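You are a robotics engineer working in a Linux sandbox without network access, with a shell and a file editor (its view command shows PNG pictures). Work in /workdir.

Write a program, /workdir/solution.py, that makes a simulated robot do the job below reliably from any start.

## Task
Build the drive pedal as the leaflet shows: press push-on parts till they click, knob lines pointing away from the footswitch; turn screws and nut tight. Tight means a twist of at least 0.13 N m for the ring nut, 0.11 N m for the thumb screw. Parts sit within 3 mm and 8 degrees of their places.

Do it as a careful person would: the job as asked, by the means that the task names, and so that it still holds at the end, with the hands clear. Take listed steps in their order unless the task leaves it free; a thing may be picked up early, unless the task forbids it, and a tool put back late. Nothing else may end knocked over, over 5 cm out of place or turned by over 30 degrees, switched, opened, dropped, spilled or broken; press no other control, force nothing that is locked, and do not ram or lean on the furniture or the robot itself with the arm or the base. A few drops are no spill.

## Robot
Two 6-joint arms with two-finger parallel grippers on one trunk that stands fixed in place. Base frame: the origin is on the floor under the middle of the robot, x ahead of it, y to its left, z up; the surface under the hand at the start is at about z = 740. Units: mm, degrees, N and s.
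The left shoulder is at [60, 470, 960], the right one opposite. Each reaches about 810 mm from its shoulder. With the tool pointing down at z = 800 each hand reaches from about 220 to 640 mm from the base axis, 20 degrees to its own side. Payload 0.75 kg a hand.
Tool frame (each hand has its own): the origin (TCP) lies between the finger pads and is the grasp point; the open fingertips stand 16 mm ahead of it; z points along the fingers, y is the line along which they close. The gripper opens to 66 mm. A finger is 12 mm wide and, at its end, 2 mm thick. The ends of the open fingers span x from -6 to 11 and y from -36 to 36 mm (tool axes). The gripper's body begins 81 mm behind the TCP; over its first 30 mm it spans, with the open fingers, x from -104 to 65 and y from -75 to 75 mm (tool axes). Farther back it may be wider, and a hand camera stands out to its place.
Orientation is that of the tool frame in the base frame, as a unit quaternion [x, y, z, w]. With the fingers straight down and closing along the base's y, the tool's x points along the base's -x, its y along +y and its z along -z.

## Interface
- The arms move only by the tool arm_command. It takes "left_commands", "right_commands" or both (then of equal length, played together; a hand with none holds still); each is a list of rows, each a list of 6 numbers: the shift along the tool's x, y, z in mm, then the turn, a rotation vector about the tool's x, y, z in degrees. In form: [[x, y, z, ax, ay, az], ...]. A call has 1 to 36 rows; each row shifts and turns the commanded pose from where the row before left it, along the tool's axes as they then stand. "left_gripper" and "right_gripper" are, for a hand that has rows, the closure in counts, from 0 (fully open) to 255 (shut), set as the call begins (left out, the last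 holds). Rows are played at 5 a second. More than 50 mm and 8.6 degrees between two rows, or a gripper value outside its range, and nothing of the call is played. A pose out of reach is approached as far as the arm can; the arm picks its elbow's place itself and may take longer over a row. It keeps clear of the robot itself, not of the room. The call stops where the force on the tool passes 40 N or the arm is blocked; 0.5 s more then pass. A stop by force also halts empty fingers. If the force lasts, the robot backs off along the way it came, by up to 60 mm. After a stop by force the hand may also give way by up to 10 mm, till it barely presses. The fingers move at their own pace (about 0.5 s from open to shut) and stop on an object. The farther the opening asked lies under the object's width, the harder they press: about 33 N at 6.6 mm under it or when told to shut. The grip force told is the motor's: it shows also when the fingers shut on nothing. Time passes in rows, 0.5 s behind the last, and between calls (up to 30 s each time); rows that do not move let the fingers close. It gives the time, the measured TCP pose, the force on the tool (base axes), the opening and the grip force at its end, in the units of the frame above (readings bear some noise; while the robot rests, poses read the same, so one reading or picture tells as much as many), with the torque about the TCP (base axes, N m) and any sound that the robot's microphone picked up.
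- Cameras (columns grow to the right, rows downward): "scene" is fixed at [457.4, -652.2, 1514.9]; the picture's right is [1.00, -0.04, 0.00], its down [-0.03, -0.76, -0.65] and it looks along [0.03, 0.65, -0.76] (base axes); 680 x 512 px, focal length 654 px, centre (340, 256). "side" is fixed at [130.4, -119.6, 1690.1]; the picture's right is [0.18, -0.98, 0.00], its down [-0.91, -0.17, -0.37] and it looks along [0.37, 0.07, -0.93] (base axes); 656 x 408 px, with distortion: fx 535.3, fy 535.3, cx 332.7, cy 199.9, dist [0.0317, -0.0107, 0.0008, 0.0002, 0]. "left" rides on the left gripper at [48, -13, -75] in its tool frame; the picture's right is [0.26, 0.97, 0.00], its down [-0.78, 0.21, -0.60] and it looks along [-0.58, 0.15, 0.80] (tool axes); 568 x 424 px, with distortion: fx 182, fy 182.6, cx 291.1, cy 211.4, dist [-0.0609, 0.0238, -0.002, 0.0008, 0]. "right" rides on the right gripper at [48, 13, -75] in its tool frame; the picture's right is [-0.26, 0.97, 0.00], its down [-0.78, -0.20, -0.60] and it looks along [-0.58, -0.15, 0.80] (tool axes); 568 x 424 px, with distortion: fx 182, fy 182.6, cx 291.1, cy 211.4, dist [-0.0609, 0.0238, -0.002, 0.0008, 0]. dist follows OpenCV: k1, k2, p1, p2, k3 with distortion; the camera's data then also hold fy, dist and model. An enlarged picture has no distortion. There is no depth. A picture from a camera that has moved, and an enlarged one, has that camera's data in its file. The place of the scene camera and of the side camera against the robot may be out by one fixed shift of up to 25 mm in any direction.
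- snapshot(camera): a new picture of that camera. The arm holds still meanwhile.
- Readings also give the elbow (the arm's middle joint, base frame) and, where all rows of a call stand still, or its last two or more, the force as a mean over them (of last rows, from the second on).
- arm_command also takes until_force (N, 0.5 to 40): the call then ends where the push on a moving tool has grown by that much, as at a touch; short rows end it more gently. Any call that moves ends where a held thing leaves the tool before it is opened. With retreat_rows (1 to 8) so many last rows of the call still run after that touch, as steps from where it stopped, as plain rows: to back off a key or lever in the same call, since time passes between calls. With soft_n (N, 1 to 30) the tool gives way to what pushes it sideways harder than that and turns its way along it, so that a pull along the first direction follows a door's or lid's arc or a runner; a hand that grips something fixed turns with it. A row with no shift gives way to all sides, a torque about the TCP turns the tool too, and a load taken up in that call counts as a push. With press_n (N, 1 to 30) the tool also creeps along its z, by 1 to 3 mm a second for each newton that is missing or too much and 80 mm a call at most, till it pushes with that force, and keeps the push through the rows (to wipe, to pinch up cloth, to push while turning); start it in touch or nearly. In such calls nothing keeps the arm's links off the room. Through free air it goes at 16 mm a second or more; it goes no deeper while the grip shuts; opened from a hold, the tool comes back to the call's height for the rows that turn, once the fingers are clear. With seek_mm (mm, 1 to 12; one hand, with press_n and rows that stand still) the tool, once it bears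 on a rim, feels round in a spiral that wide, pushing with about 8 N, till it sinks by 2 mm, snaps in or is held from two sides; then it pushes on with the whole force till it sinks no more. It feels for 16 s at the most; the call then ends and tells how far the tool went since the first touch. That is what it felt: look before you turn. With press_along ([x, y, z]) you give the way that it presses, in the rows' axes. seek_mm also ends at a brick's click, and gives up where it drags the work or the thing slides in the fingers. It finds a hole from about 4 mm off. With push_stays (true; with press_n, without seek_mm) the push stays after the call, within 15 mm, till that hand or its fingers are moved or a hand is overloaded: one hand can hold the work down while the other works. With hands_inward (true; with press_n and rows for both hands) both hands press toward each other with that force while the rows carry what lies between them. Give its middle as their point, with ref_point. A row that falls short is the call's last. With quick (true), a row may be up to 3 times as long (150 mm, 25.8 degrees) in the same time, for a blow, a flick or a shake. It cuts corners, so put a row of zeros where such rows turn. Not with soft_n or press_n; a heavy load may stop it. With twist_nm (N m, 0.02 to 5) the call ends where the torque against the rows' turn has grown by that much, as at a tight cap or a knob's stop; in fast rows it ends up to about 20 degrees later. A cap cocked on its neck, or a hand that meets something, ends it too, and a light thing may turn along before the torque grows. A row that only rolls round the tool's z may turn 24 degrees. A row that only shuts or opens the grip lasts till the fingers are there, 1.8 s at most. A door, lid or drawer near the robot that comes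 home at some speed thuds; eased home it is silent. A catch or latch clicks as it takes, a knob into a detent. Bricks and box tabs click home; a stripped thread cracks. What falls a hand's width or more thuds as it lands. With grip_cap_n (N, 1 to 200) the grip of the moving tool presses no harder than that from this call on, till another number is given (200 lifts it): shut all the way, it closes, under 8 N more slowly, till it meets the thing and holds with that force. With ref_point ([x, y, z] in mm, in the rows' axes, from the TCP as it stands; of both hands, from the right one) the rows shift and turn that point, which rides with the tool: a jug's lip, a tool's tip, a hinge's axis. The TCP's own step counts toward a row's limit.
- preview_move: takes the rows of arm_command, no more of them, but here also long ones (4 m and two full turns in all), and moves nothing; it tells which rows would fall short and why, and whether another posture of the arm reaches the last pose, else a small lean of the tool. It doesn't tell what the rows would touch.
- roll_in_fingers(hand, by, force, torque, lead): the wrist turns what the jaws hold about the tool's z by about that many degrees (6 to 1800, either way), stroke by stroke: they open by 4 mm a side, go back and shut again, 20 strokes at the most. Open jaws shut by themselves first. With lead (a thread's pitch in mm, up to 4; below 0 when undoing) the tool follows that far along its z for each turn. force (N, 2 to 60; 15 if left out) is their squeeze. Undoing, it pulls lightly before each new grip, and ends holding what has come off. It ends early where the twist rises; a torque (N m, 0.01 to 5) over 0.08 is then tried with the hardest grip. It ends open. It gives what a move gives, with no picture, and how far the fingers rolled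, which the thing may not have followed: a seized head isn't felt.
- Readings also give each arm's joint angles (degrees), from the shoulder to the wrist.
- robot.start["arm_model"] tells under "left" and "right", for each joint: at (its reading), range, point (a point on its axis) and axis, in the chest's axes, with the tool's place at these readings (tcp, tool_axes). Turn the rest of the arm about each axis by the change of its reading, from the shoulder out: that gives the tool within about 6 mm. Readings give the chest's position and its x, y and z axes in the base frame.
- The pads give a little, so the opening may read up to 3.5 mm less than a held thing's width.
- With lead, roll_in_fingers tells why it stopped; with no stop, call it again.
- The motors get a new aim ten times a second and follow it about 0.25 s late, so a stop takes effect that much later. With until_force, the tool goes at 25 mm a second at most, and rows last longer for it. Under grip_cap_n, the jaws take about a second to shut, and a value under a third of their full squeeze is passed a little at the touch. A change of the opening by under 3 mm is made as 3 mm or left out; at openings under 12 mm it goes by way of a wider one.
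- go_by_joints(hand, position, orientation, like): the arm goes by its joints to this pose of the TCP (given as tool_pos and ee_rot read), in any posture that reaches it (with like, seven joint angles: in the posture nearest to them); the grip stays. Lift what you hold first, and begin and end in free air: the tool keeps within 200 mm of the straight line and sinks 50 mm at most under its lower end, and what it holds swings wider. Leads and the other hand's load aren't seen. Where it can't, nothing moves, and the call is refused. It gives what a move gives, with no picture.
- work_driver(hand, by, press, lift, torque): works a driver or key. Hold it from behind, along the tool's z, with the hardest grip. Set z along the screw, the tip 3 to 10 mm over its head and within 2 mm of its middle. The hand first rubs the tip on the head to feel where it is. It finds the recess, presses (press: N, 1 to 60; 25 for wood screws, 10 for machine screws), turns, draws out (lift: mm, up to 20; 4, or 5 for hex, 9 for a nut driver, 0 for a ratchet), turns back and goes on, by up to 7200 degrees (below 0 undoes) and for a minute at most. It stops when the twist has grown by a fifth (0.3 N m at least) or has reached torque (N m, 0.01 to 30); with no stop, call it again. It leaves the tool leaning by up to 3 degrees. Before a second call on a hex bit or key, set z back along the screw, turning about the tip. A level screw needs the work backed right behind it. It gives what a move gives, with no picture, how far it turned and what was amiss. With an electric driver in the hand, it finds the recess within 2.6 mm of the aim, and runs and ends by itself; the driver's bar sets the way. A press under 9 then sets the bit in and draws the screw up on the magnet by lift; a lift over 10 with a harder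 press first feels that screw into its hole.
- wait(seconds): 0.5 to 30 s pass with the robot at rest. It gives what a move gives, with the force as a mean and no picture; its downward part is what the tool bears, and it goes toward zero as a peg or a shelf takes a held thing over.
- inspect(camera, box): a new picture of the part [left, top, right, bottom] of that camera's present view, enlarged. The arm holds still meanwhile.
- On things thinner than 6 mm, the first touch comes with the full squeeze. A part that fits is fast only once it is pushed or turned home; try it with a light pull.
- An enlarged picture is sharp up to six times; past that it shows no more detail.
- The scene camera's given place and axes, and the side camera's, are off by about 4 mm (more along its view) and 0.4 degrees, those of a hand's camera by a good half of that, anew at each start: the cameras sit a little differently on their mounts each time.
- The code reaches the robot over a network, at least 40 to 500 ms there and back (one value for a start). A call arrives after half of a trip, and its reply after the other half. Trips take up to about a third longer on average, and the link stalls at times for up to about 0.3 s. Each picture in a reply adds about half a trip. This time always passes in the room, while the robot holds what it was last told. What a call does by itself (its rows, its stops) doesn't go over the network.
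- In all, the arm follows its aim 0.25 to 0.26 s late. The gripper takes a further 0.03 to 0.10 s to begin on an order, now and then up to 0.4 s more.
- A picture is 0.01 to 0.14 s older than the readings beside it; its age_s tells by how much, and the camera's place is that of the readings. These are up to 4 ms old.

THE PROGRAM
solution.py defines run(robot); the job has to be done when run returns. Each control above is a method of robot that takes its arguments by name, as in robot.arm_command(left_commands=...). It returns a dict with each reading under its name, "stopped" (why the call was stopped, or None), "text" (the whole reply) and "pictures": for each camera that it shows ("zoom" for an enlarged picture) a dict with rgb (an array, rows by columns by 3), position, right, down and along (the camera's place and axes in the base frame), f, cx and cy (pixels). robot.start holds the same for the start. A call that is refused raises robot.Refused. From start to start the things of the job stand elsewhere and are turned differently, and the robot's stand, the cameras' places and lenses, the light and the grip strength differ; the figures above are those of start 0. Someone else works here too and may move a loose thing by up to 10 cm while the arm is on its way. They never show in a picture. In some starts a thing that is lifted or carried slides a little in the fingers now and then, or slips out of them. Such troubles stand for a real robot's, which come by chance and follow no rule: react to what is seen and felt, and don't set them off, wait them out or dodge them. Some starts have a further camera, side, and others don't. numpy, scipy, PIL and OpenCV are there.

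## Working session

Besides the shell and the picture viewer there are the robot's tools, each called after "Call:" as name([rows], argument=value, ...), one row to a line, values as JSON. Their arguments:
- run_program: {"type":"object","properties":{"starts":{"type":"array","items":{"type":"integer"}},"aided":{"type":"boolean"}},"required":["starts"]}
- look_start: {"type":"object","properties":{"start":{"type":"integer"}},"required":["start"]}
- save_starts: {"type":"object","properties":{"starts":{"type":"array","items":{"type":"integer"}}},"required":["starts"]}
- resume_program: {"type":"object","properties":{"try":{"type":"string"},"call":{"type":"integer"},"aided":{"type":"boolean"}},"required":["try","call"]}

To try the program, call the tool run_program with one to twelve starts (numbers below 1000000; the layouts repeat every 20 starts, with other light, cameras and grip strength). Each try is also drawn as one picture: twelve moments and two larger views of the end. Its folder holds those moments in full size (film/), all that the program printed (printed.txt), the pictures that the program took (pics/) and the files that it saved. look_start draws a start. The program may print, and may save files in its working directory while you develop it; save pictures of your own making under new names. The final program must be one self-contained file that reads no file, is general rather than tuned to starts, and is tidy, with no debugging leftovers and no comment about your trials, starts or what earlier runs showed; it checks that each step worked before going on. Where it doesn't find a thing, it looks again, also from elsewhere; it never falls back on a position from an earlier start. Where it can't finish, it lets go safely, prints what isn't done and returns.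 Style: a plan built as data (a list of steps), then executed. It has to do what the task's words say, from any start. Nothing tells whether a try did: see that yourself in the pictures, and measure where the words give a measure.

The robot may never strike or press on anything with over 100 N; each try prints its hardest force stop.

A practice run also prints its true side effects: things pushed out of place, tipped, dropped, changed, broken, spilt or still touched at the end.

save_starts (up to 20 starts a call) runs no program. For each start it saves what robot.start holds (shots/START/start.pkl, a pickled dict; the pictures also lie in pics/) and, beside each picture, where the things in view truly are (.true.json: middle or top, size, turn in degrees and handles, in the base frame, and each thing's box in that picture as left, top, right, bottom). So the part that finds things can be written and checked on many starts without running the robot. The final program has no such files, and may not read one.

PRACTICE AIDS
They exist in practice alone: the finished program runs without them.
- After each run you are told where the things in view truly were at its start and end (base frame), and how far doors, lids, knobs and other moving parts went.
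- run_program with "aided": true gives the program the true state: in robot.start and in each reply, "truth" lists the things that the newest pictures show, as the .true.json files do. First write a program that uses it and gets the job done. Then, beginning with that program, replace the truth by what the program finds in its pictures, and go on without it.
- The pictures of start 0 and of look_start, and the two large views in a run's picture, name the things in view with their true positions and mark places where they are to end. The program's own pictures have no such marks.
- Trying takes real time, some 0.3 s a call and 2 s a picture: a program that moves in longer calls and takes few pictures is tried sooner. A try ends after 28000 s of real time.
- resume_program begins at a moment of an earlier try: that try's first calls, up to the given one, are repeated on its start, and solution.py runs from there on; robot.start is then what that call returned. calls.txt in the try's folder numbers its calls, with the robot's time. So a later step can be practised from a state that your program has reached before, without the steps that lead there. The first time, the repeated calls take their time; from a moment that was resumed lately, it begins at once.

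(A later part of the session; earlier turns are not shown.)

```bash
cd /workdir && cat dev/search.py dev/grasp.py
```

```text
from find import *  # DEV


# ---------------------------------------------------------------- looking for the parts

TABLE_GRID = [np.array([x, y, MAT_TOP]) for k, y in enumerate(range(-400, 201, 120))
              for x in (330, 450, 570, 690)[::(-1) ** k]]
RINGS = [radius * along(angle) for radius, step in ((0, 360), (95, 60), (190, 30)) for angle in range(0, 360, step)]


class Part(Body):
    """One of the kit's things. Once it is fitted, it rides on what it is fitted to."""

    def __init__(self, world, kind, pose):
        super().__init__(world, kind.name, None, pose, [0], kind.shape)
        self.kind, self.fitted, self.footing = kind, False, 0.0
        world.parts.append(self)
        self.lay(pose)

    @property
    def big(self):
        return self.shape.reach > 40

    def lay(self, pose, doubt=(3.5, 7)):
        mat = self.world.mat
        aboard = (np.abs(apply(inverse(mat.pose) @ pose, self.shape.middle)[:2]) < mat.shape.high[:2]).all()
        self.put(mat if aboard else None, pose, doubt)
        self.known, self.misses = True, 0


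def parts_of(world, name):
    return [part for part in world.parts if part.known and part.name == name]


def missing(world, kinds):
    return [kind for kind in kinds if len(parts_of(world, kind.name)) < kind.count]


def arms_for(world, point):
    """The arms on whose side the point lies."""
    return [arm for arm in world.arms if point[1] * np.sign(arm.shoulder[1]) > -130]


def register(world, view, *others):
    """Fits the view to the big things in it, and counts against those that it does not show where they should be."""
    held = [arm.held for arm in world.arms]
    bodies = [world.mat, world.plate] + [part for part in world.parts if part.known and part.big and part not in held + [*others]]
    shares = world.fit(view, bodies + [*others])
    for body in bodies:
        if body in shares and (shares[body] >= 0.4 or shares[body] < 0.25):
            body.misses = 0 if shares[body] >= 0.4 else body.misses + 1
    note(world, view, world.last)  # DEV
    return shares


def glance(world, point, distance, radius, arms=None, **wishes):
    view = behold(arms or arms_for(world, point), point, distance, radius, **wishes)
    register(world, view)
    return view


def lock_on(world, view, bodies, poses, doubt):
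    """Tries poses for the first of the bodies, and keeps the one from which most edges match."""
    best = (0, None)
    for pose in poses:
        bodies[0].put(None, pose, doubt)
        sighted = world.sighted(view, bodies)
        if sighted:
            matched, (_, _, step, _) = world.trial(view, sighted)
            merit = np.dot(matched - 0.2, [entry[3] for entry in sighted.values()])
            if merit > best[0]:
                best = merit, shifted(pose, step[:3] * (1, 1, 0))
    bodies[0].put(None, poses[0] if best[1] is None else best[1], doubt)
    shares = world.fit(view, bodies)
    return bodies[0] in shares and sorted(shares.values())[-2:][0] >= 0.4


def find_mat(world):
    """Finds the work mat by the base plate on it, or by the shell once that covers the plate."""
    fitted = [part for part in world.parts if part.fitted and part.big]
    kind, expected = KINDS['shell' if any(part.name == 'shell' for part in fitted) else 'plate'], world.mat.pose
    for ring, arm in zip(RINGS, itertools.cycle(world.arms[::-1])):
        point = expected[:3, 3] + ring
        view = behold([arm], point, 310, 250, way=(0.4, -0.3 * np.sign(arm.shoulder[1]), -1))
        poses = [frame((*pose[:2, 3], MAT_TOP), rz(wrap(heading(pose[:3, 0]), 180)))
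                 for pose in guesses(view, kind, point + (12 if kind.name == 'shell' else 5) * EZ, 130, 5)]
        world.plate.attach(world.mat, np.eye(4), [0.7, 0.7, 0.05, 0.05, 0.05, 0.4])
        found = lock_on(world, view, [world.mat, world.plate, *fitted], [expected, *poses], [12, 12, 0.1, 0.02, 0.02, 2.5])
        note(world, view, 'mat ' + world.last)  # DEV
        if found:
            world.mat.misses = world.plate.misses = 0
            return
    raise Trouble('the work mat is not to be seen')


def measure_mat(world):
    """Finds the mat, and looks at it with both hands."""
    for part in world.parts:
        if not part.fitted:
            part.loosen([1.5, 0.5])
    find_mat(world)
    for arm in world.arms[::-1]:
        side = np.sign(arm.shoulder[1])
        for y, distance, radius, way in ((20, 310, 260, (0.1, -0.5 * side, -1)), (80, 240, 190, (0.6, 0.1 * side, -1))):
            glance(world, apply(world.mat.pose, (0, side * y, 0)), distance, radius, [arm], way=way)


def find_leaflet(world):
    """Finds the leaflet's stand, so that the hands keep off it."""
    for y in (-170, -260, -80):
        view = behold(world.arms[1:], np.array([700, y, 780.0]), 260, 200, way=(1, 0.5, -1))
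        register(world, view)
        poses = [frame((685, y, TABLE + 1)) for y in range(-120, 121, 20)]
        found = lock_on(world, view, [world.leaflet], poses, [10, 10, 0.5, 0.1, 0.5, 2])
        note(world, view, 'leaflet ' + world.last)  # DEV
        if found:
            return
    raise Trouble('the leaflet is not to be seen')


def find_big(world, kind, centre):
    """Finds the shell or the circuit board in wide views."""
    for ring in RINGS[:7] + [1.3 * ring for ring in RINGS[7:]]:
        point = np.array([*(centre + 1.2 * ring)[:2].clip((280, -420), (650, 260)), MAT_TOP + 5])
        view = glance(world, point, 270, 170)
        found = Scene(world, view).recognise([kind], point, 60)
        if found and found[0] > 0.3:
            part = Part(world, kind, found[2])
            part.lay(found[2], (4, 4))
            if locate(world, part):
                return part
    raise Trouble(f'the {kind.name} is not to be seen')


def scan(world, view):
    """Enters the new parts that a view shows clearly; gives the other strange places, with merit and likely kind."""
    scene, leads, tried = Scene(world, view), [], []
    scale = view.scale(view.on_level((view.width / 2, view.height / 2), MAT_TOP))
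    spots = scene.spots(scale)
    while spots:
        tried.append(spots.pop(0))
        merit, kind, pose = scene.recognise(SMALL, tried[-1], 11) or (0, None, None)
        place = apply(pose, kind.shape.middle) if kind else tried[-1]
        if any(norm((place - part.middle)[:2]) < 0.6 * part.shape.reach + 1 for part in world.parts if part.known and not part.big):
            continue
        if kind and merit > (0.21 if scale > 5 and missing(world, [kind]) else 0.55):
            scene.explain(Part(world, kind, pose))
            world.fit(view, world.parts[-1:])
            spots = [spot for spot in scene.spots(scale) if all(norm(spot - other) > 6 for other in tried)]
            note(world, view, f'new {kind.name} {merit:.2f} {place.round()}')  # DEV
        else:
            leads.append((merit - 0.1 * (place[2] > MAT_TOP + 12), kind, place))
    return leads


def follow_leads(world, leads, kinds, least, most):
    """Looks closely at the most promising of the strange places, while parts of these kinds are missing."""
    for _ in range(most):
        lacking = missing(world, kinds)
        leads[:] = [lead for lead in leads if all(norm(lead[2] - part.middle) > 9 for part in world.parts if part.known)]
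        leads.sort(key=lambda lead: lead[0] if lead[1] in lacking else 0.2 * min(lead[0], 0.3))
        if not lacking or not leads or (leads[-1][0] if leads[-1][1] in lacking else 0) < least:
            return
        place = leads.pop()[2]
        leads[:] = [lead for lead in leads if norm(lead[2] - place) > 15]
        with contextlib.suppress(Trouble):
            scan(world, glance(world, place, 130, 32))


def survey(world, kinds, points, thorough=False):
    """Looks over these places, and then over the whole table from other sides, till all of the kinds are found."""
    for way, shift in ((-EZ, 0), ((0.5, 0.3, -1), (-50, 60, 0)), ((-0.3, -0.4, -1), (30, -50, 0))):
        leads = []
        for point in points:
            if not thorough and not missing(world, kinds):
                return
            with contextlib.suppress(Trouble):
                leads += scan(world, glance(world, point, 200, 85, way=way))
            follow_leads(world, leads, kinds, 0.2, 0 if thorough else 2)
        follow_leads(world, leads, kinds, -1, 14)
        points, thorough = [point + shift for point in TABLE_GRID], False
    if missing(world, kinds):
        raise Trouble(f'a {missing(world, kinds)[0].name} is not to be seen')


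def search(world, kind, centre):
    """Finds a part that is not where it was."""
    if kind.shape.reach > 40:
        find_big(world, kind, centre)
    else:
        points = [np.array([*(centre + ring)[:2], MAT_TOP]) for ring in RINGS]
        survey(world, [kind], [point for point in points if 240 < point[0] < 740 and -500 < point[1] < 300])


def observe(world, view, part):
    """Fits a part in a close view, and settles which end is its foot. False if it is not there."""
    kind = part.kind
    if register(world, view, part).get(part, 0) < 0.4:
        return False
    if kind.marked and not part.fitted:
        veils = world.veils(view, part)
        part.footing += foot_marks(view, veils, kind, part.pose) - foot_marks(view, veils, kind, flipped(part.shape, part.pose))
        if part.footing < 0:
            part.local, part.footing = flipped(part.shape, part.local), -part.footing
            part.loosen([0.5, 2])
            world.fit(view, [part])
    if kind.name == 'knob' and angle_between(part.pose[:3, 2], view.eye - part.middle) < 65:
        line = knob_line(view, part.pose)
        part.local = part.local @ frame(rotation=rz(line or 0))
    return True


def locate(world, part, arms=None):
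    """Measures a loose part from two sides or more. False, and the part is forgotten, if it is not there."""
    kind, ways, good, misses = part.kind, [], 0, 0
    distance, radius = (190, 1.05 * part.shape.reach) if part.big else (125, part.shape.reach + 14)
    part.loosen([1, 3] if kind.round else [1, 1])
    for attempt in range(6):
        unsure = kind.marked and part.footing < 1
        if good >= 2 and not unsure:
            return True
        way = -EZ + part.pose[:3, 2] * (1, 1, 0) * (-1) ** attempt * (unsure and attempt > 0)
        view = behold(arms or arms_for(world, part.middle), part.middle, distance, radius, way=way, unlike=ways[-2:], but=[part])
        ways.append(part.middle - view.eye)
        if observe(world, view, part):
            good += 1
            continue
        part.known = False
        found = Scene(world, view).recognise([kind], part.middle, 14)
        if found and found[0] > 0.15:
            part.lay(found[2])
            part.footing = 0.0
            good = int(observe(world, view, part))
        else:
            misses += 1
            part.known = misses < 2
            if not part.known:
                return False
    part.known = good >= 2
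    return part.known


def get_bearings(world):
    """Calibrates the hands and their cameras on the things themselves, and finds all the parts."""
    for arm in world.arms:
        arm.anchor(arm.postures(rest_pose(arm)))
        arm.grip(30)
        world.fit(arm.look(apply(arm.pose, (0, 0, -14)), 24), arm.fingers)
        arm.grip(FULL_OPENING)
    measure_mat(world)
    world.home = world.mat.pose
    for name, y in (('shell', 100), ('board', 186)):
        find_big(world, KINDS[name], apply(world.mat.pose, (0, y, 0)))
    find_leaflet(world)
    survey(world, SMALL, TABLE_GRID, thorough=True)


def make_world(robot):
    world = World()
    world.arms = [Arm(robot, world, side) for side in ('left', 'right')]
    world.mat = Body(world, 'mat', None, frame((520, -60, MAT_TOP)), [0], mat_shape())
    world.plate = Body(world, 'plate', world.mat, np.eye(4), [0], plate_shape())
    world.leaflet = Body(world, 'leaflet', None, frame((670, 0, TABLE)), [0], leaflet_shape())
    return world
from search import *  # DEV


# ---------------------------------------------------------------- choosing grips

HOVER = 22.0
Grip = collections.namedtuple('Grip', 'pose width cost')
Move = collections.namedtuple('Move', 'cost arm grip start end first_play last_play')
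NO_MOVE = Move(np.inf, *[None] * 6)
MIDWAY = grid(range(280, 400, 20), range(-40, 41, 20))


def grips(centre, closing, width, pitches, depths, asides=(0,), cost=0.0):
    """Grips that close along an axis of the part, as the hand's pose in the part's frame."""
    base = {'x': rz(90), 'y': np.eye(3), 'z': rx(90)}[closing]
    return [Grip(frame(centre + (base @ ry(180 - pitch)) @ (aside, 0, depth), base @ ry(180 - pitch) @ rz(flip)), width,
                 cost + 0.25 * (max(depths) - depth) + 0.15 * abs(aside))
            for pitch in pitches for flip in (0, 180) for depth in depths for aside in asides]


def round_grips(height, width, low, high, depths=(0, 1, 2, 3.3)):
    """Grips across a round part, and along it, which serve to move it out of a tight place."""
    return (grips(height * EZ, 'y', width, range(0, 181, 10), depths, (0, -2, 2))
            + grips((low + high) / 2 * EZ, 'z', high - low, (0,), (1.5, 3), (0, -3, 3), 1.5))


AROUND = range(-180, 180, 10)
GRIPS = {
    'battery': (grips((0, 1, 11), 'x', 26, range(-60, 61, 10), (1, 2.5, 4))
                + grips((0, 0, 8.5), 'y', 48, AROUND, (0, 3), cost=2) + grips((0, 0, 8.5), 'x', 26, AROUND, (0,), cost=2)),
    'board': (grips((-8, 0, 1), 'y', 50, range(-50, 51, 10), (2, 4), (0, -12, 12))
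              + [grip._replace(pose=frame((-49, 0, 0), rz(way)) @ grip.pose) for way in range(0, 360, 30)
                 for grip in grips(16 * EZ, 'y', 18, range(0, 51, 10), (5,), cost=2)]),
    'shell': grips((0, 0, 22), 'y', 58, range(-50, 51, 10), (6, 10)),
    'transistor': round_grips(6, 9, -4.6, 11.9),
    'lamp': round_grips(8, 8, -4.6, 23),
    'yellow capacitor': round_grips(7, 10, -4.6, 15),
    'blue capacitor': round_grips(7, 10, -4.6, 15),
    'screw': round_grips(7, 16, -8, 12),
    'washer': grips(1.5 * EZ, 'y', 22, range(0, 51, 10), (0.5, 1.5, 2.5)),
    'nut': round_grips(4.5, 19, 0, 8),
    'cap': round_grips(5, 22, 0, 11),
    'knob': round_grips(10, 18, 0, 17, (0, 2, 4, 6))}


def twins(kind, pose):
    """The poses that are the same as this one for a round part; the first has its y level."""
    if not kind.round:
        return pose[None]
    level = heading(pose[2, :2]) if abs(pose[2, 2]) < 0.98 else 0
    return np.array([pose @ frame(rotation=rz(level + spin)) for spin in range(0, 360, 15)])


def strain(arm, hands):
    """How awkward these hand poses are for the arm; infinite if they, or the hover over them, are out of reach."""
    q, over = arm.postures(hands), arm.postures(hands + np.outer(np.r_[HOVER * EZ, 0], (0, 0, 0, 1)))
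    lean, margin = np.arccos(-hands[..., 2, 2].clip(-1, 1)) / DEG, np.minimum(leeway(q), leeway(over) + 2)
    cost = (lean / 35) ** 2 + 8 * hands[..., 2, 1] ** 2 + np.maximum(14 - margin, 0) / 5 + np.maximum(50 - q[..., 2], 0) / 25
    return np.where((margin > 1) & (lean < 63) & (np.abs(q - over).max(-1) < 25), cost, np.inf)


def tightness(arm, part, hand, width):
    """The cost of the lack of room for the fingers around a part, and the play to leave them on each side."""
    def room(play, rise):
        return hand_clearance(arm, shifted(hand, rise * EZ), min(width + 2 * play, FULL_OPENING), [part], False, 2.0)

    closed = room(0, 0)
    for play in (3.5, 2.5, 1.7) if closed > 0.3 else ():
        least = min(closed, *[room(play, rise) for rise in (0, 4, 10, 20)])
        if least > min(closed - 0.01, 1.0) or play < 2 and least > -0.2:
            return 1.5 * max(1.2 - least, 0) + 0.5 * (3.5 - play), play
    return np.inf, 0


class Station:
    """What it costs an arm to have each grip on a part at one of some poses. The fingers' room is worked out as needed."""

    def __init__(self, arm, part, poses, extras=0.0, spin=True, options=None):
        self.arm, self.part, self.plays = arm, part, {}
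        self.options = options or GRIPS[part.name]
        self.poses = np.vstack([twins(part.kind, pose) if spin else [pose] for pose in poses])
        self.hands = self.poses[None] @ np.array([grip.pose for grip in self.options])[:, None]
        self.costs = np.full(self.hands.shape[:2], np.inf)
        usable = (self.hands[..., 2, 2] < -0.45) & (np.abs(self.hands[..., 2, 1]) < 0.6)
        self.costs[usable] = strain(arm, self.hands[usable])
        self.costs += np.repeat(np.broadcast_to(extras, len(poses)), len(self.poses) // len(poses))

    def checked(self, g):
        """Whether the room for the cheapest use of this grip had been counted in; now it is."""
        k = self.costs[g].argmin()
        if (g, k) in self.plays:
            return True
        extra, self.plays[g, k] = tightness(self.arm, self.part, self.hands[g, k], self.options[g].width)
        self.costs[g, k] += extra
        return False


def plan_move(start, end):
    """The cheapest grip with which the part can be taken at one station and left at the other."""
    own = np.array([grip.cost for grip in start.options])
    for _ in range(600):
        totals = own + start.costs.min(1) + end.costs.min(1)
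        g = totals.argmin()
        if not np.isfinite(totals[g]):
            break
        if start.checked(g) and end.checked(g):
            i, k = start.costs[g].argmin(), end.costs[g].argmin()
            return Move(totals[g], start.arm, start.options[g], start.poses[i], end.poses[k], start.plays[g, i], end.plays[g, k])
    return NO_MOVE


def cheapest(moves):
    return min(moves, key=lambda move: move.cost)


def resting_at(kind, point):
    """The poses in which a part may be left lying at that place."""
    lying = resting((90,), 30) if kind.round and kind.name != 'washer' else []
    standing = [] if kind.wires else [np.eye(3)] if kind.round else headings(30)
    return [frame(point - (rest[2] @ kind.skin.T).min() * EZ - rest @ kind.shape.middle, rest) for rest in standing + lying]


def free_places(world, part, points, count):
    """The roomiest of the points, which come with costs of their own, for a part to be left at; and their costs."""
    others = [body for body in (world.mat, world.plate, *world.parts) if body.known and body is not part]
    skin = np.vstack([apply(body.pose, skin_of(body.shape, 6)) for body in others])
    costs = []
    for point, cost in points:
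        gaps = np.linalg.norm((skin - point)[:, :2], axis=1) - 0.3 * (skin[:, 2] - point[2] - 12).clip(0)
        room = gaps[skin[:, 2] > point[2] + 2].min() - part.shape.reach
        costs.append(cost + max(30 - room, 0) / 6 if room > 3 else np.inf)
    chosen = []
    for k in np.argsort(costs):
        if np.isfinite(costs[k]) and len(chosen) < count and all(norm(points[k][0] - other) > 45 for other, _ in chosen):
            chosen.append((points[k][0], costs[k]))
    return chosen


def stopovers(world, part):
    """Poses on the bare table in which a part can be left and taken anew, with their costs."""
    points = [(np.array([x, y, TABLE]), math.hypot(x - 550, y + 270) / 150) for x in range(530, 620, 20) for y in range(-410, 160, 20)]
    points = [(point, cost) for point, cost in points if level_at(world, *point[:2]) == TABLE]
    places = free_places(world, part, points, 1)
    places += free_places(world, part, [(np.array([x, y, level_at(world, x, y)]), abs(y) / 200) for x, y in MIDWAY], 1)
    return [(pose, cost) for point, cost in places for pose in resting_at(part.kind, point)]


def route(part, seats, spin=True):
    """The next move that takes a part towards one of its seats, and whether it gets there."""
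    arms = part.world.arms
    starts, ends = [[Station(arm, part, poses, 0, spins) for arm in arms] for poses, spins in (([part.pose], spin), (seats, spin))]
    direct = cheapest(map(plan_move, starts, ends))
    say('direct', part.name, direct.cost)  # DEV
    if direct.cost < 6:
        return direct, True
    poses, extras = [], []
    for pose, cost in stopovers(part.world, part):
        onward = cheapest(plan_move(Station(end.arm, part, [pose], 0, spin), end) for end in ends)
        poses.append(pose), extras.append(cost + min(onward.cost, 25 + angle_between(pose[:3, 2], EZ) / 20))
    first = cheapest(plan_move(Station(arm, part, [part.pose]), Station(arm, part, poses, extras)) for arm in arms)
    say('by stopover', first.cost)  # DEV
    if not np.isfinite(min(direct.cost, first.cost)):
        raise Trouble(f'the {part.name} cannot be gripped where it lies')
    return (direct, True) if direct.cost < first.cost + 1 else (first, False)


# ---------------------------------------------------------------- taking and leaving

def look_at(arm, part):
    return arm.look(part.middle, part.shape.reach + 12)


def carried(part, before):
    """The motion that has taken the part from that pose to its present one, without a round part's spin."""
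    if not part.kind.round:
        return part.pose @ inverse(before)
    turning = aligning(before[:3, 2], part.pose[:3, 2])
    return frame(part.middle - turning @ apply(before, part.shape.middle), turning)


def take(part, move):
    """Picks a part up, and sees how it sits in the fingers."""
    arm, grip, before = move.arm, move.grip, part.pose
    opening = grip.width + 2 * move.first_play
    make_room(arm)
    travel(arm, shifted(move.start @ grip.pose, HOVER * EZ), opening)
    part.loosen([0.3, 0.6])
    if not observe(arm.world, look_at(arm, part), part) or angle_between(before[:3, 2], part.pose[:3, 2]) > 15:
        raise Trouble(f'the {part.name} is not where it was')
    start = carried(part, before) @ move.start
    arm.go(start @ grip.pose, 7, within=0.9)
    say('at grip', part.name, difference(arm.pose, start @ grip.pose), 'cost', move.cost, 'z', grip.pose[:3, 2], arm.pose[:3, 2], grip.pose[:3, 3])  # DEV
    local = inverse(arm.pose) @ start
    gap = arm.grip(0)
    say('gap', gap, grip.width)  # DEV
    if not grip.width - 4 < gap < grip.width + 2:
        let_go(arm, opening)
        raise Trouble(f'the fingers did not get the {part.name}')
    square = aligning(local[:3, :3] @ grip.pose[:3, 1], EY)
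    inner = apply(local, grip.pose[:3, 3])
    part.attach(arm.hand, frame(inner * (1, 0, 1), square) @ shifted(local, -inner), [0.7, 0.15, 0.5, 0.7, 3, 0.7])
    arm.held = part
    arm.go(shifted(arm.pose, HOVER * EZ), 7)
    check_hold(arm)


def check_hold(arm):
    """Measures the held part again; gives the view."""
    part, world = arm.held, arm.world
    view, before = look_at(arm, part), part.local
    for doubt in ([0.2, 0.05, 0.2, 0.2, 0.7, 0.2], [2.5, 0.5, 2, 2, 12, 2]):
        part.loosen(doubt)
        if register(world, view, part).get(part, 0) >= 0.4:
            say('in hand', difference(part.local, before))  # DEV
            return view
    raise Trouble(f'the {part.name} has slipped')


def holding_at(arm, pose, rise=0.0):
    """The hand's pose that has the held part so far over that pose."""
    return shifted(pose, rise * EZ) @ inverse(arm.held.local)


def let_go(arm, opening):
    """Opens the fingers and lifts the hand."""
    part, arm.held = arm.held, None
    if part:
        part.lay(part.pose, (1.5, 4))
    arm.grip(opening)
    arm.go(shifted(arm.pose, HOVER * EZ), 6)


def set_down(move):
    arm = move.arm
    travel(arm, holding_at(arm, move.end, HOVER))
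    check_hold(arm)
    arm.go(holding_at(arm, move.end, -0.3), 6)
    say('set down', difference(arm.held.pose, move.end))  # DEV
    let_go(arm, move.grip.width + 2 * move.last_play)


def pin_down(part):
    """Makes sure of where a loose part is, and searches for it if it has gone; gives the part."""
    world = part.world
    for _ in range(3):
        if part.known and locate(world, part):
            return part
        search(world, part.kind, part.middle)
        part = parts_of(world, part.name)[-1]
    raise Trouble(f'the {part.name} cannot be made out')


def fetch(part, seats, spin=True):
    """Takes a part in a grip that suits one of its seats, setting it down on the way if that needs another grip."""
    for _ in range(4):
        part = pin_down(part)
        move, final = route(part, seats, spin)
        take(part, move)
        if final:
            return part, move
        set_down(move)
    raise Trouble(f'the {part.name} cannot be turned the right way')
```

```bash
cd /workdir && cat dev/models.py dev/mat.py dev/build.py dev/devlog.py
```

```text
from shape import *  # DEV


# ---------------------------------------------------------------- the kit and the hands

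TABLE, MAT_TOP = 740.0, 749.0
RACK_HOLES = [(85, -70 - 38 * i, 12.1) for i in range(6)]
SCREW_HOLES = [(15, -203, 14), (15, -249, 14)]
PEGS = [(15, -90, 8), (15, -145, 8)]
POTS = [(26, 0), (47, -14.5), (47, 14.5)]


def mat_shape():
    s = Shape(3.0).block(-115, 115, -280, 280, -9, -0.4, 10)
    for sign in (-1, 1):
        s.block(sign * 106 - 5, sign * 106 + 5, -15, 15, 0, 4.5, 1, foot=False)
        s.block(sign * 45 - 4, sign * 45 + 4, 169, 203, 0, 8, 0.5, foot=False)
        for side in (-1, 1):
            s.block(sign * 70 - 10, sign * 70 + 10, side * 37 - 5, side * 37 + 5, 0, 5.6, 1, foot=False)
    s.block(72, 98, -275, -55, 0, 12, 2).block(2, 28, -264, -188, 0, 13.9, 2)
    for hole in RACK_HOLES:
        s.circle(*hole, 2.6)
    for hole in SCREW_HOLES:
        s.circle(*hole, 2.85)
    for x, y, z in PEGS:
        s.core(x, y, 8, 0, z).core(x, y, 5.5, 0, z + 4)
    return s


def plate_shape():
    s = Shape().block(-100, 100, -31, 31, 0, 6.8, 5, foot=False)
    for x in (-90, 90):
        s.circle(x, 0, 6.85, 2.8)
    for x, y in [(-37, -19), (-37, 19), (2, -9), (2, 9), (68, -19), (68, 19), (72, 0)]:
        s.rod(x, y, 3.45, 7.2, 13, 0.5)
    for x, y in [(-37, 19), (72, 0)]:
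        s.rod(x, y, 1.75, 13, 21, 0.7, foot=False)
    for x in (-77.3, -48.7):
        s.block(x - 0.75, x + 0.75, -16, 16, 7.1, 11.5)
    return s.block(-74, -52, -26.5, -25.05, 7.1, 20).block(-74, -52, 25.05, 26.5, 7.1, 12.8)


def board_shape():
    s = Shape().block(-61, 61, -25, 25, 0, 2, 2, foot=False)
    for x in (-26, -1):
        for y in (-18, 0, 18):
            s.rod(x, y, 5.52, 2.3, 6.9).circle(x, y, 7.1, 2.5)
    s.circle(57, 0, 2, 2.13).circle(-52, 19, 2, 2.13)
    s.rod(-49, 0, 9, 2.4, 25, 0.6).rod(-49, 0, 5.9, 25.1, 37.5, 0.5).rod(-49, 0, 4.4, 37.5, 48.8, 0.9, foot=False)
    for x, y in POTS:
        s.rod(x, y, 6.9, 2.4, 15.8, 0.5).rod(x, y, 2.96, 15.8, 40.8, 0.95, foot=False)
    return s


def shell_shape():
    s = Shape().block(-80.8, 80.8, -29, 29, 0, 33.8, 4)
    for sign in (-1, 1):
        s.block(sign * 90 - 9, sign * 90 + 9, -15, 15, 0, 2.5, 2, foot=False).circle(sign * 90, 0, 2.6, 3.25)
    s.circle(-34, 0, 33.9, 6.37).circle(-11, 0, 33.9, 4.2)
    for x, y in POTS:
        s.circle(x + 15, y, 33.9, 3.6)
    return s


def battery_shape():
    s = Shape(1.2).block(-13, 13, -22, 24, 0, 17, 1)
    for x in (-13, 13):
        s.line((x, -10, 0), (x, -10, 17))
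        for y in (-22, 24):
            s.line((x, y, 1), (x, y, 16))
    for z in (0, 17):
        s.line((-13, -10, z), (13, -10, z))
    return s.box(-10, 10, -24, -22, 5, 12)


def transistor_shape():
    return Shape(0.7).rod(0, 0, 5.05, 0, 0.8).rod(0, 0, 4.52, 0.8, 11.9, 1, foot=False).core(0, 0, 2.2, -4.6, 0)


def capacitor_shape():
    return Shape(0.7).rod(0, 0, 5.08, 1, 15, 1).circle(0, 0, 0, 4.1).core(0, 0, 4.1, 0, 1).core(0, 0, 2.2, -4.6, 0)


def lamp_shape():
    return Shape(0.7).rod(0, 0, 4.05, 0.1, 13.8, 0.45).rod(0, 0, 3.4, 13.8, 23, 1.5, foot=False).core(0, 0, 2.2, -4.6, 0)


def screw_shape():
    return Shape(0.7).rod(0, 0, 7.92, 0, 11.9, 0.6).core(0, 0, 2.5, -6.4, 0).core(0, 0, 1.5, -7.9, 0)


def washer_shape():
    return Shape(1.0).rod(0, 0, 11, 0.2, 2.7).circle(0, 0, 3, 6.4)


def nut_shape():
    return Shape(1.0).rod(0, 0, 9.5, 0, 8).circle(0, 0, 8, 6.25)


def knob_shape():
    return Shape(0.9).rod(0, 0, 8.9, 0.1, 17, 0.95)


def cap_shape():
    return Shape(1.0).rod(0, 0, 10.95, 0, 9.3).core(0, 0, 5, 9.3, 11)


def finger_section(depth):
    """The x and y bounds of a finger, so far behind its tip; y counts from the tip's inner edge."""
    return -4.9 - 0.37 * depth, 5 + 0.197 * depth, -0.12 + 0.102 * depth, 1.4 + 0.448 * depth


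def finger_corners(depth, side):
    x0, x1, y0, y1 = finger_section(depth)
    return np.array([(x, side * y, -depth) for x, y in ((x0, y0), (x1, y0), (x1, y1), (x0, y1))])


def finger_shape(side):
    tip, knee = finger_corners(0, side), finger_corners(53, side)
    s = Shape(0.7).hull(np.vstack([tip, knee])).line(tip[0], tip[1]).line(tip[2], tip[3])
    for k in range(4):
        s.line(tip[k], finger_corners(38, side)[k])
    return s.hull(np.vstack([knee, grid((-30, 25), (5.6 * side, 32 * side), (-62, -97))]))


def palm_shape():
    s = Shape().box(-45, 40, -75, 75, -130, -96).box(-108, -45, -36, 36, -150, -96).box(40, 62, -45, 45, -130, -96)
    return s.box(-60, 50, -50, 50, -215, -130)


def room_shape():
    """The table, the robot's own trunk, and the table's far corners, where other things lie."""
    s = Shape().box(130, 950, -660, 540, TABLE - 40, TABLE).box(-100, 185, -700, 700, TABLE, 833)
    return s.box(490, 950, 295, 540, TABLE, 815).box(490, 950, -660, -485, TABLE, 815)


def leaflet_shape():
    s, up = Shape(5.0), unit((149, 0, 258))
    for rise in (0, 96, 184, 270, 299):
        s.line(rise * up - 208 * EY, rise * up + 208 * EY)
    for y in (-212, -101.5, 0, 101.5, 212):
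        s.line(8 * up + y * EY, 270 * up + y * EY)
    return s.hull([corner + y * EY for corner in (0 * up, 299 * up, 180 * EX) for y in (-212, 212)])
from grasp import *  # DEV
import devlog  # DEV


# ---------------------------------------------------------------- bringing the work mat within reach, and back

NEAR_PLACE = frame((370, -145, MAT_TOP))
HANDLES = (grips((-70, -39.5, 3), 'x', 20, range(-25, 26, 5), (0.7,))
           + grips((-108.5, 0, 2.6), 'y', 30, range(-15, 16, 5), (0.7,), cost=2))


def in_the_way(world, part):
    """Whether a part is not wholly on the mat, and lies where the mat is to pass."""
    mat, skin = world.mat, apply(part.pose, skin_of(part.shape, 3))
    half, here, there = mat.shape.high[:2], mat.pose[:2, 3], NEAR_PLACE[:2, 3]
    if skin[:, 2].min() > MAT_TOP - 2.5 and (np.abs(apply(inverse(mat.pose), part.middle)[:2]) < half - 7).all():
        return False
    passed = np.abs(skin[:, :2] - np.linspace(here, there, 20)[:, None]) < half + np.linspace(0, 35, 20)[:, None, None]
    return bool(passed[1:].all(2).any())


def park(part):
    """Puts a part on the mat, if possible upright, where it will be easy to take later."""
    world, poses, extras = part.world, [], []
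    moves, edge = [], world.mat.shape.high[:2] - 0.7 * part.shape.reach - 10
    for arm in world.arms:
        points = [(apply(world.mat.pose, (*place, 0)), max(norm(apply(NEAR_PLACE, (*place, 0)) - SHOULDERS['right']) - 560, 0) / 60)
                  for place in grid(np.linspace(-edge[0], edge[0], 13), np.linspace(-edge[1], edge[1], 35))]
        points = [(point, cost + max(norm((point - arm.shoulder)[:2]) - 540, 0) / 25) for point, cost in points]
        rests = [(pose, cost) for point, cost in free_places(world, part, points, 2) for pose in resting_at(part.kind, point)]
        extras = [cost + angle_between(pose[:3, 2], EZ) / 20 + abs(heading(pose[:3, 0])) / 90 * (not part.kind.round) for pose, cost in rests]
        moves.append(plan_move(Station(arm, part, [part.pose]), Station(arm, part, [pose for pose, _ in rests], extras)))
    move = cheapest(moves)
    if move is NO_MOVE:
        raise Trouble(f'the {part.name} cannot be gripped where it lies')
    take(part, move)
    set_down(move)


def clear_the_way(world):
    for _ in range(16):
        blocking = [part for part in world.parts if part.known and in_the_way(world, part)]
        if not blocking:
            return
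        part = pin_down(blocking[0])
        if in_the_way(world, part):
            park(part)
    raise Trouble('the way of the mat is not clear')


def drag(arm, end):
    """Draws what the hand grips over the table. The force is raised till it slides, and then follows the hand's lag."""
    start, whole = arm.pose, difference(end, arm.pose)[:2]
    force, goal, last = 3.0, start[:3, 3], start[:3, 3]
    for _ in range(40):
        here = arm.pose[:3, 3]
        lack = (end[:3, 3] - here) * (1, 1, 0)
        ahead, moved = lack[:2] @ unit(whole), norm((here - last)[:2])
        say('drag', lack, here[2] - end[2, 3], force, devlog.force(arm))  # DEV
        if ahead < 0.6:
            return
        way = unit(lack + 4 * np.r_[unit(whole), 0])
        force = max(force + np.clip(0.4 * (goal - here) @ way, -2, 2) + min(0.3 + 0.2 * ahead, 1.5) * (moved < 1.5), 0)
        if force > 20:
            raise Trouble('the mat does not slide')
        step = min(0.7 * ahead, 4 * moved + 0.5, 36)
        last, goal = here, here + step * way
        rotation = between(end, start, min(2 * (ahead - step) / norm(whole), 1))[:3, :3]
        before, after = arm.postures([frame((*(goal + back * way)[:2], end[2, 3]), rotation) for back in (-1, 0)])
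        # Outwards, the allowance for the joints' friction would press the mat onto the table.
        inwards = whole @ (arm.shoulder - here)[:2] > 0
        aim = arm.aim_for(after, np.sign(after - before).astype(int) * inwards, force * way)
        arm.play([arm.aim + (aim - arm.aim) * share for share in eased(max(step, 10), 10)] + [aim])
    raise Trouble('the mat does not slide')


def tow(world, goal):
    """Grips a block of the jig and slides the mat to the goal by it."""
    arm, mat = world.arms[1], world.mat
    move = plan_move(*[Station(arm, mat, [pose], spin=False, options=HANDLES) for pose in (mat.pose, goal)])
    if move is NO_MOVE:
        raise Trouble('the mat cannot be gripped')
    opening = move.grip.width + 2 * move.first_play
    make_room(arm)
    travel(arm, shifted(mat.pose @ move.grip.pose, HOVER * EZ), opening)
    register(world, arm.look(apply(mat.pose, move.grip.pose[:3, 3]), 45))
    arm.go(mat.pose @ move.grip.pose, 7, within=0.9)
    if abs(arm.grip(0) - move.grip.width + 1) > 3:
        let_go(arm, opening)
        raise Trouble('the fingers did not get the mat')
    start, mat.misses = arm.pose, 9
    try:
        drag(arm, goal @ inverse(mat.pose) @ start)
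    finally:
        mat.local = shifted(mat.local, (arm.pose - start)[:3, 3] * (1, 1, 0))
        arm.relax()
        let_go(arm, opening)
    measure_mat(world)
    say('mat', difference(mat.pose, goal))  # DEV


def bring_mat_near(world):
    if norm(difference(world.mat.pose, NEAR_PLACE)[:2]) > 30:
        clear_the_way(world)
        tow(world, NEAR_PLACE)


def put_mat_back(world):
    """A short push would go astray, so the mat is drawn back a little before each further one."""
    for _ in range(3):
        error = difference(world.mat.pose, world.home)
        if norm(error[:2]) + 1.5 * abs(error[5]) < 3:
            return
        if norm(error[:2]) < 40:
            tow(world, between(world.home, NEAR_PLACE, 0.35))
        tow(world, world.home)
from mat import *  # DEV


# ---------------------------------------------------------------- fitting the parts

def line_up(arm, base, seat, rise):
    """Brings the held part to rest so far over its seat, as seen from close by."""
    foot = apply(arm.held.local, (0, 0, min(arm.held.shape.low[2], 0)))
    for _ in range(2):
        check_hold(arm)
        arm.go(holding_at(arm, base.pose @ seat, rise), 5, within=0.45, pivot=foot)
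        say('lined up', difference(arm.held.pose, shifted(base.pose @ seat, rise * EZ)))  # DEV


def shaken(arm):
    """Allows for what a push may have shifted."""
    arm.hand.loosen([0.3, 0.08])
    arm.world.mat.loosen([0.8, 0.8, 0, 0, 0, 0.2])
    arm.world.plate.loosen([0.4, 0.4, 0, 0, 0, 0.2])
"""Development only: annotated pictures, a log file, and saved states for resume_program."""
import os, pickle, sys, time, cv2, numpy as np
np.set_printoptions(suppress=True, precision=2, linewidth=200, legacy='1.25')
STATE = dict(calls=0, n=0, clock=0.0, t0=time.time())
def say(*a):
    with open('log.txt', 'a') as f:
        print(f"[c{STATE['calls']} t{STATE['clock']:.0f} r{time.time()-STATE['t0']:.0f}]", *[f'{x:.2f}' if isinstance(x, float) else x for x in a], file=f)
def note(world, view, text=''):
    im = np.ascontiguousarray(view.rgb[..., ::-1])
    for b in world.solids():
        if len(b.shape.points):
            for u in view.project(view.outline(b.shape, b.pose, world.veils(view, b), 1500)[0]):
                cv2.circle(im, (int(round(u[0])), int(round(u[1]))), 0, (0, 255, 255), -1)
    STATE['n'] += 1
    cv2.putText(im, f"{STATE['n']} {text}"[:70], (4, 16), 0, .45, (0, 255, 255), 1)
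    cv2.imwrite(f"v{STATE['n']:04d}.jpg", im, [1, 88])
    say(f"v{STATE['n']}", view.camera.name[0], text)
class Counted:
    def __init__(self, robot): self.robot = robot; self.start = robot.start; self.Refused = robot.Refused
    def __getattr__(self, name):
        f = getattr(self.robot, name)
        def call(**kw):
            STATE['calls'] += 1
            r = f(**kw)
            STATE['clock'] = r.get('clock', STATE['clock'])
            if r.get('truth'): STATE['truth'] = r['truth']
            extra = [l for l in r['text'].split('\n') if 'sound' in l.lower() or 'heard' in l.lower()]
            if r.get('stopped') or extra: say('  !', name, r.get('stopped'), extra)
            new = {k for k in r if 'times' not in k and 'allow a turn' not in k} - STATE.setdefault('keys', set())
            if new and STATE['keys']: say('  new keys', {k: str(r[k])[:80] for k in new})
            STATE['keys'] |= new; STATE['reply'] = r
            if 'right_wrist_force' in r: STATE['moved'] = r
            return r
        return call
def _registry(ns):
    reg = {'kind:' + k: v for k, v in ns['KINDS'].items()}
    reg.update({'shape:' + k: v.shape for k, v in ns['KINDS'].items()})
    return reg
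def save(world, name, ns):
    reg = {id(v): k for k, v in _registry(ns).items()}; reg[id(world.arms[0].robot)] = 'robot'
    with open(f'{name}.state', 'wb') as f:
        p = pickle.Pickler(f); p.persistent_id = lambda o: reg.get(id(o)); p.dump((world, dict(calls=STATE['calls'], clock=STATE['clock'])))
    say('SAVED', name, 'call', STATE['calls'])
def load(path, robot, ns):
    reg = _registry(ns); reg['robot'] = robot
    with open(path, 'rb') as f:
        p = pickle.Unpickler(f); p.persistent_load = reg.__getitem__; world, st = p.load()
    STATE.update(st)
    world.mat.shape, world.plate.shape, world.leaflet.shape = ns['mat_shape'](), ns['plate_shape'](), ns['leaflet_shape']()
    world.room.shape = ns['room_shape']()
    for a in world.arms:
        a.hand.shape = ns['palm_shape']()
        for f, k in zip(a.fingers, (-1, 1)): f.shape = ns['finger_shape'](k)
    return world
def force(arm):
    """The force reading, and the one that the model expects."""
    import arm as A
    p, ax, T = A.chain(arm.shoulder, arm.q)
    J = A.jacobian(p, ax, (T @ A.inverse(A.TIP))[:3, 3]); J[:3] /= A.DEG
    wr = np.linalg.solve(J.T, A.STIFFNESS * (arm.aim - arm.aim_for(arm.q)))
    r = STATE['moved']
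    return f"F {np.round(r[arm.side + '_wrist_force']).astype(int)} model {np.round(-wr[:3]).astype(int)}"
```

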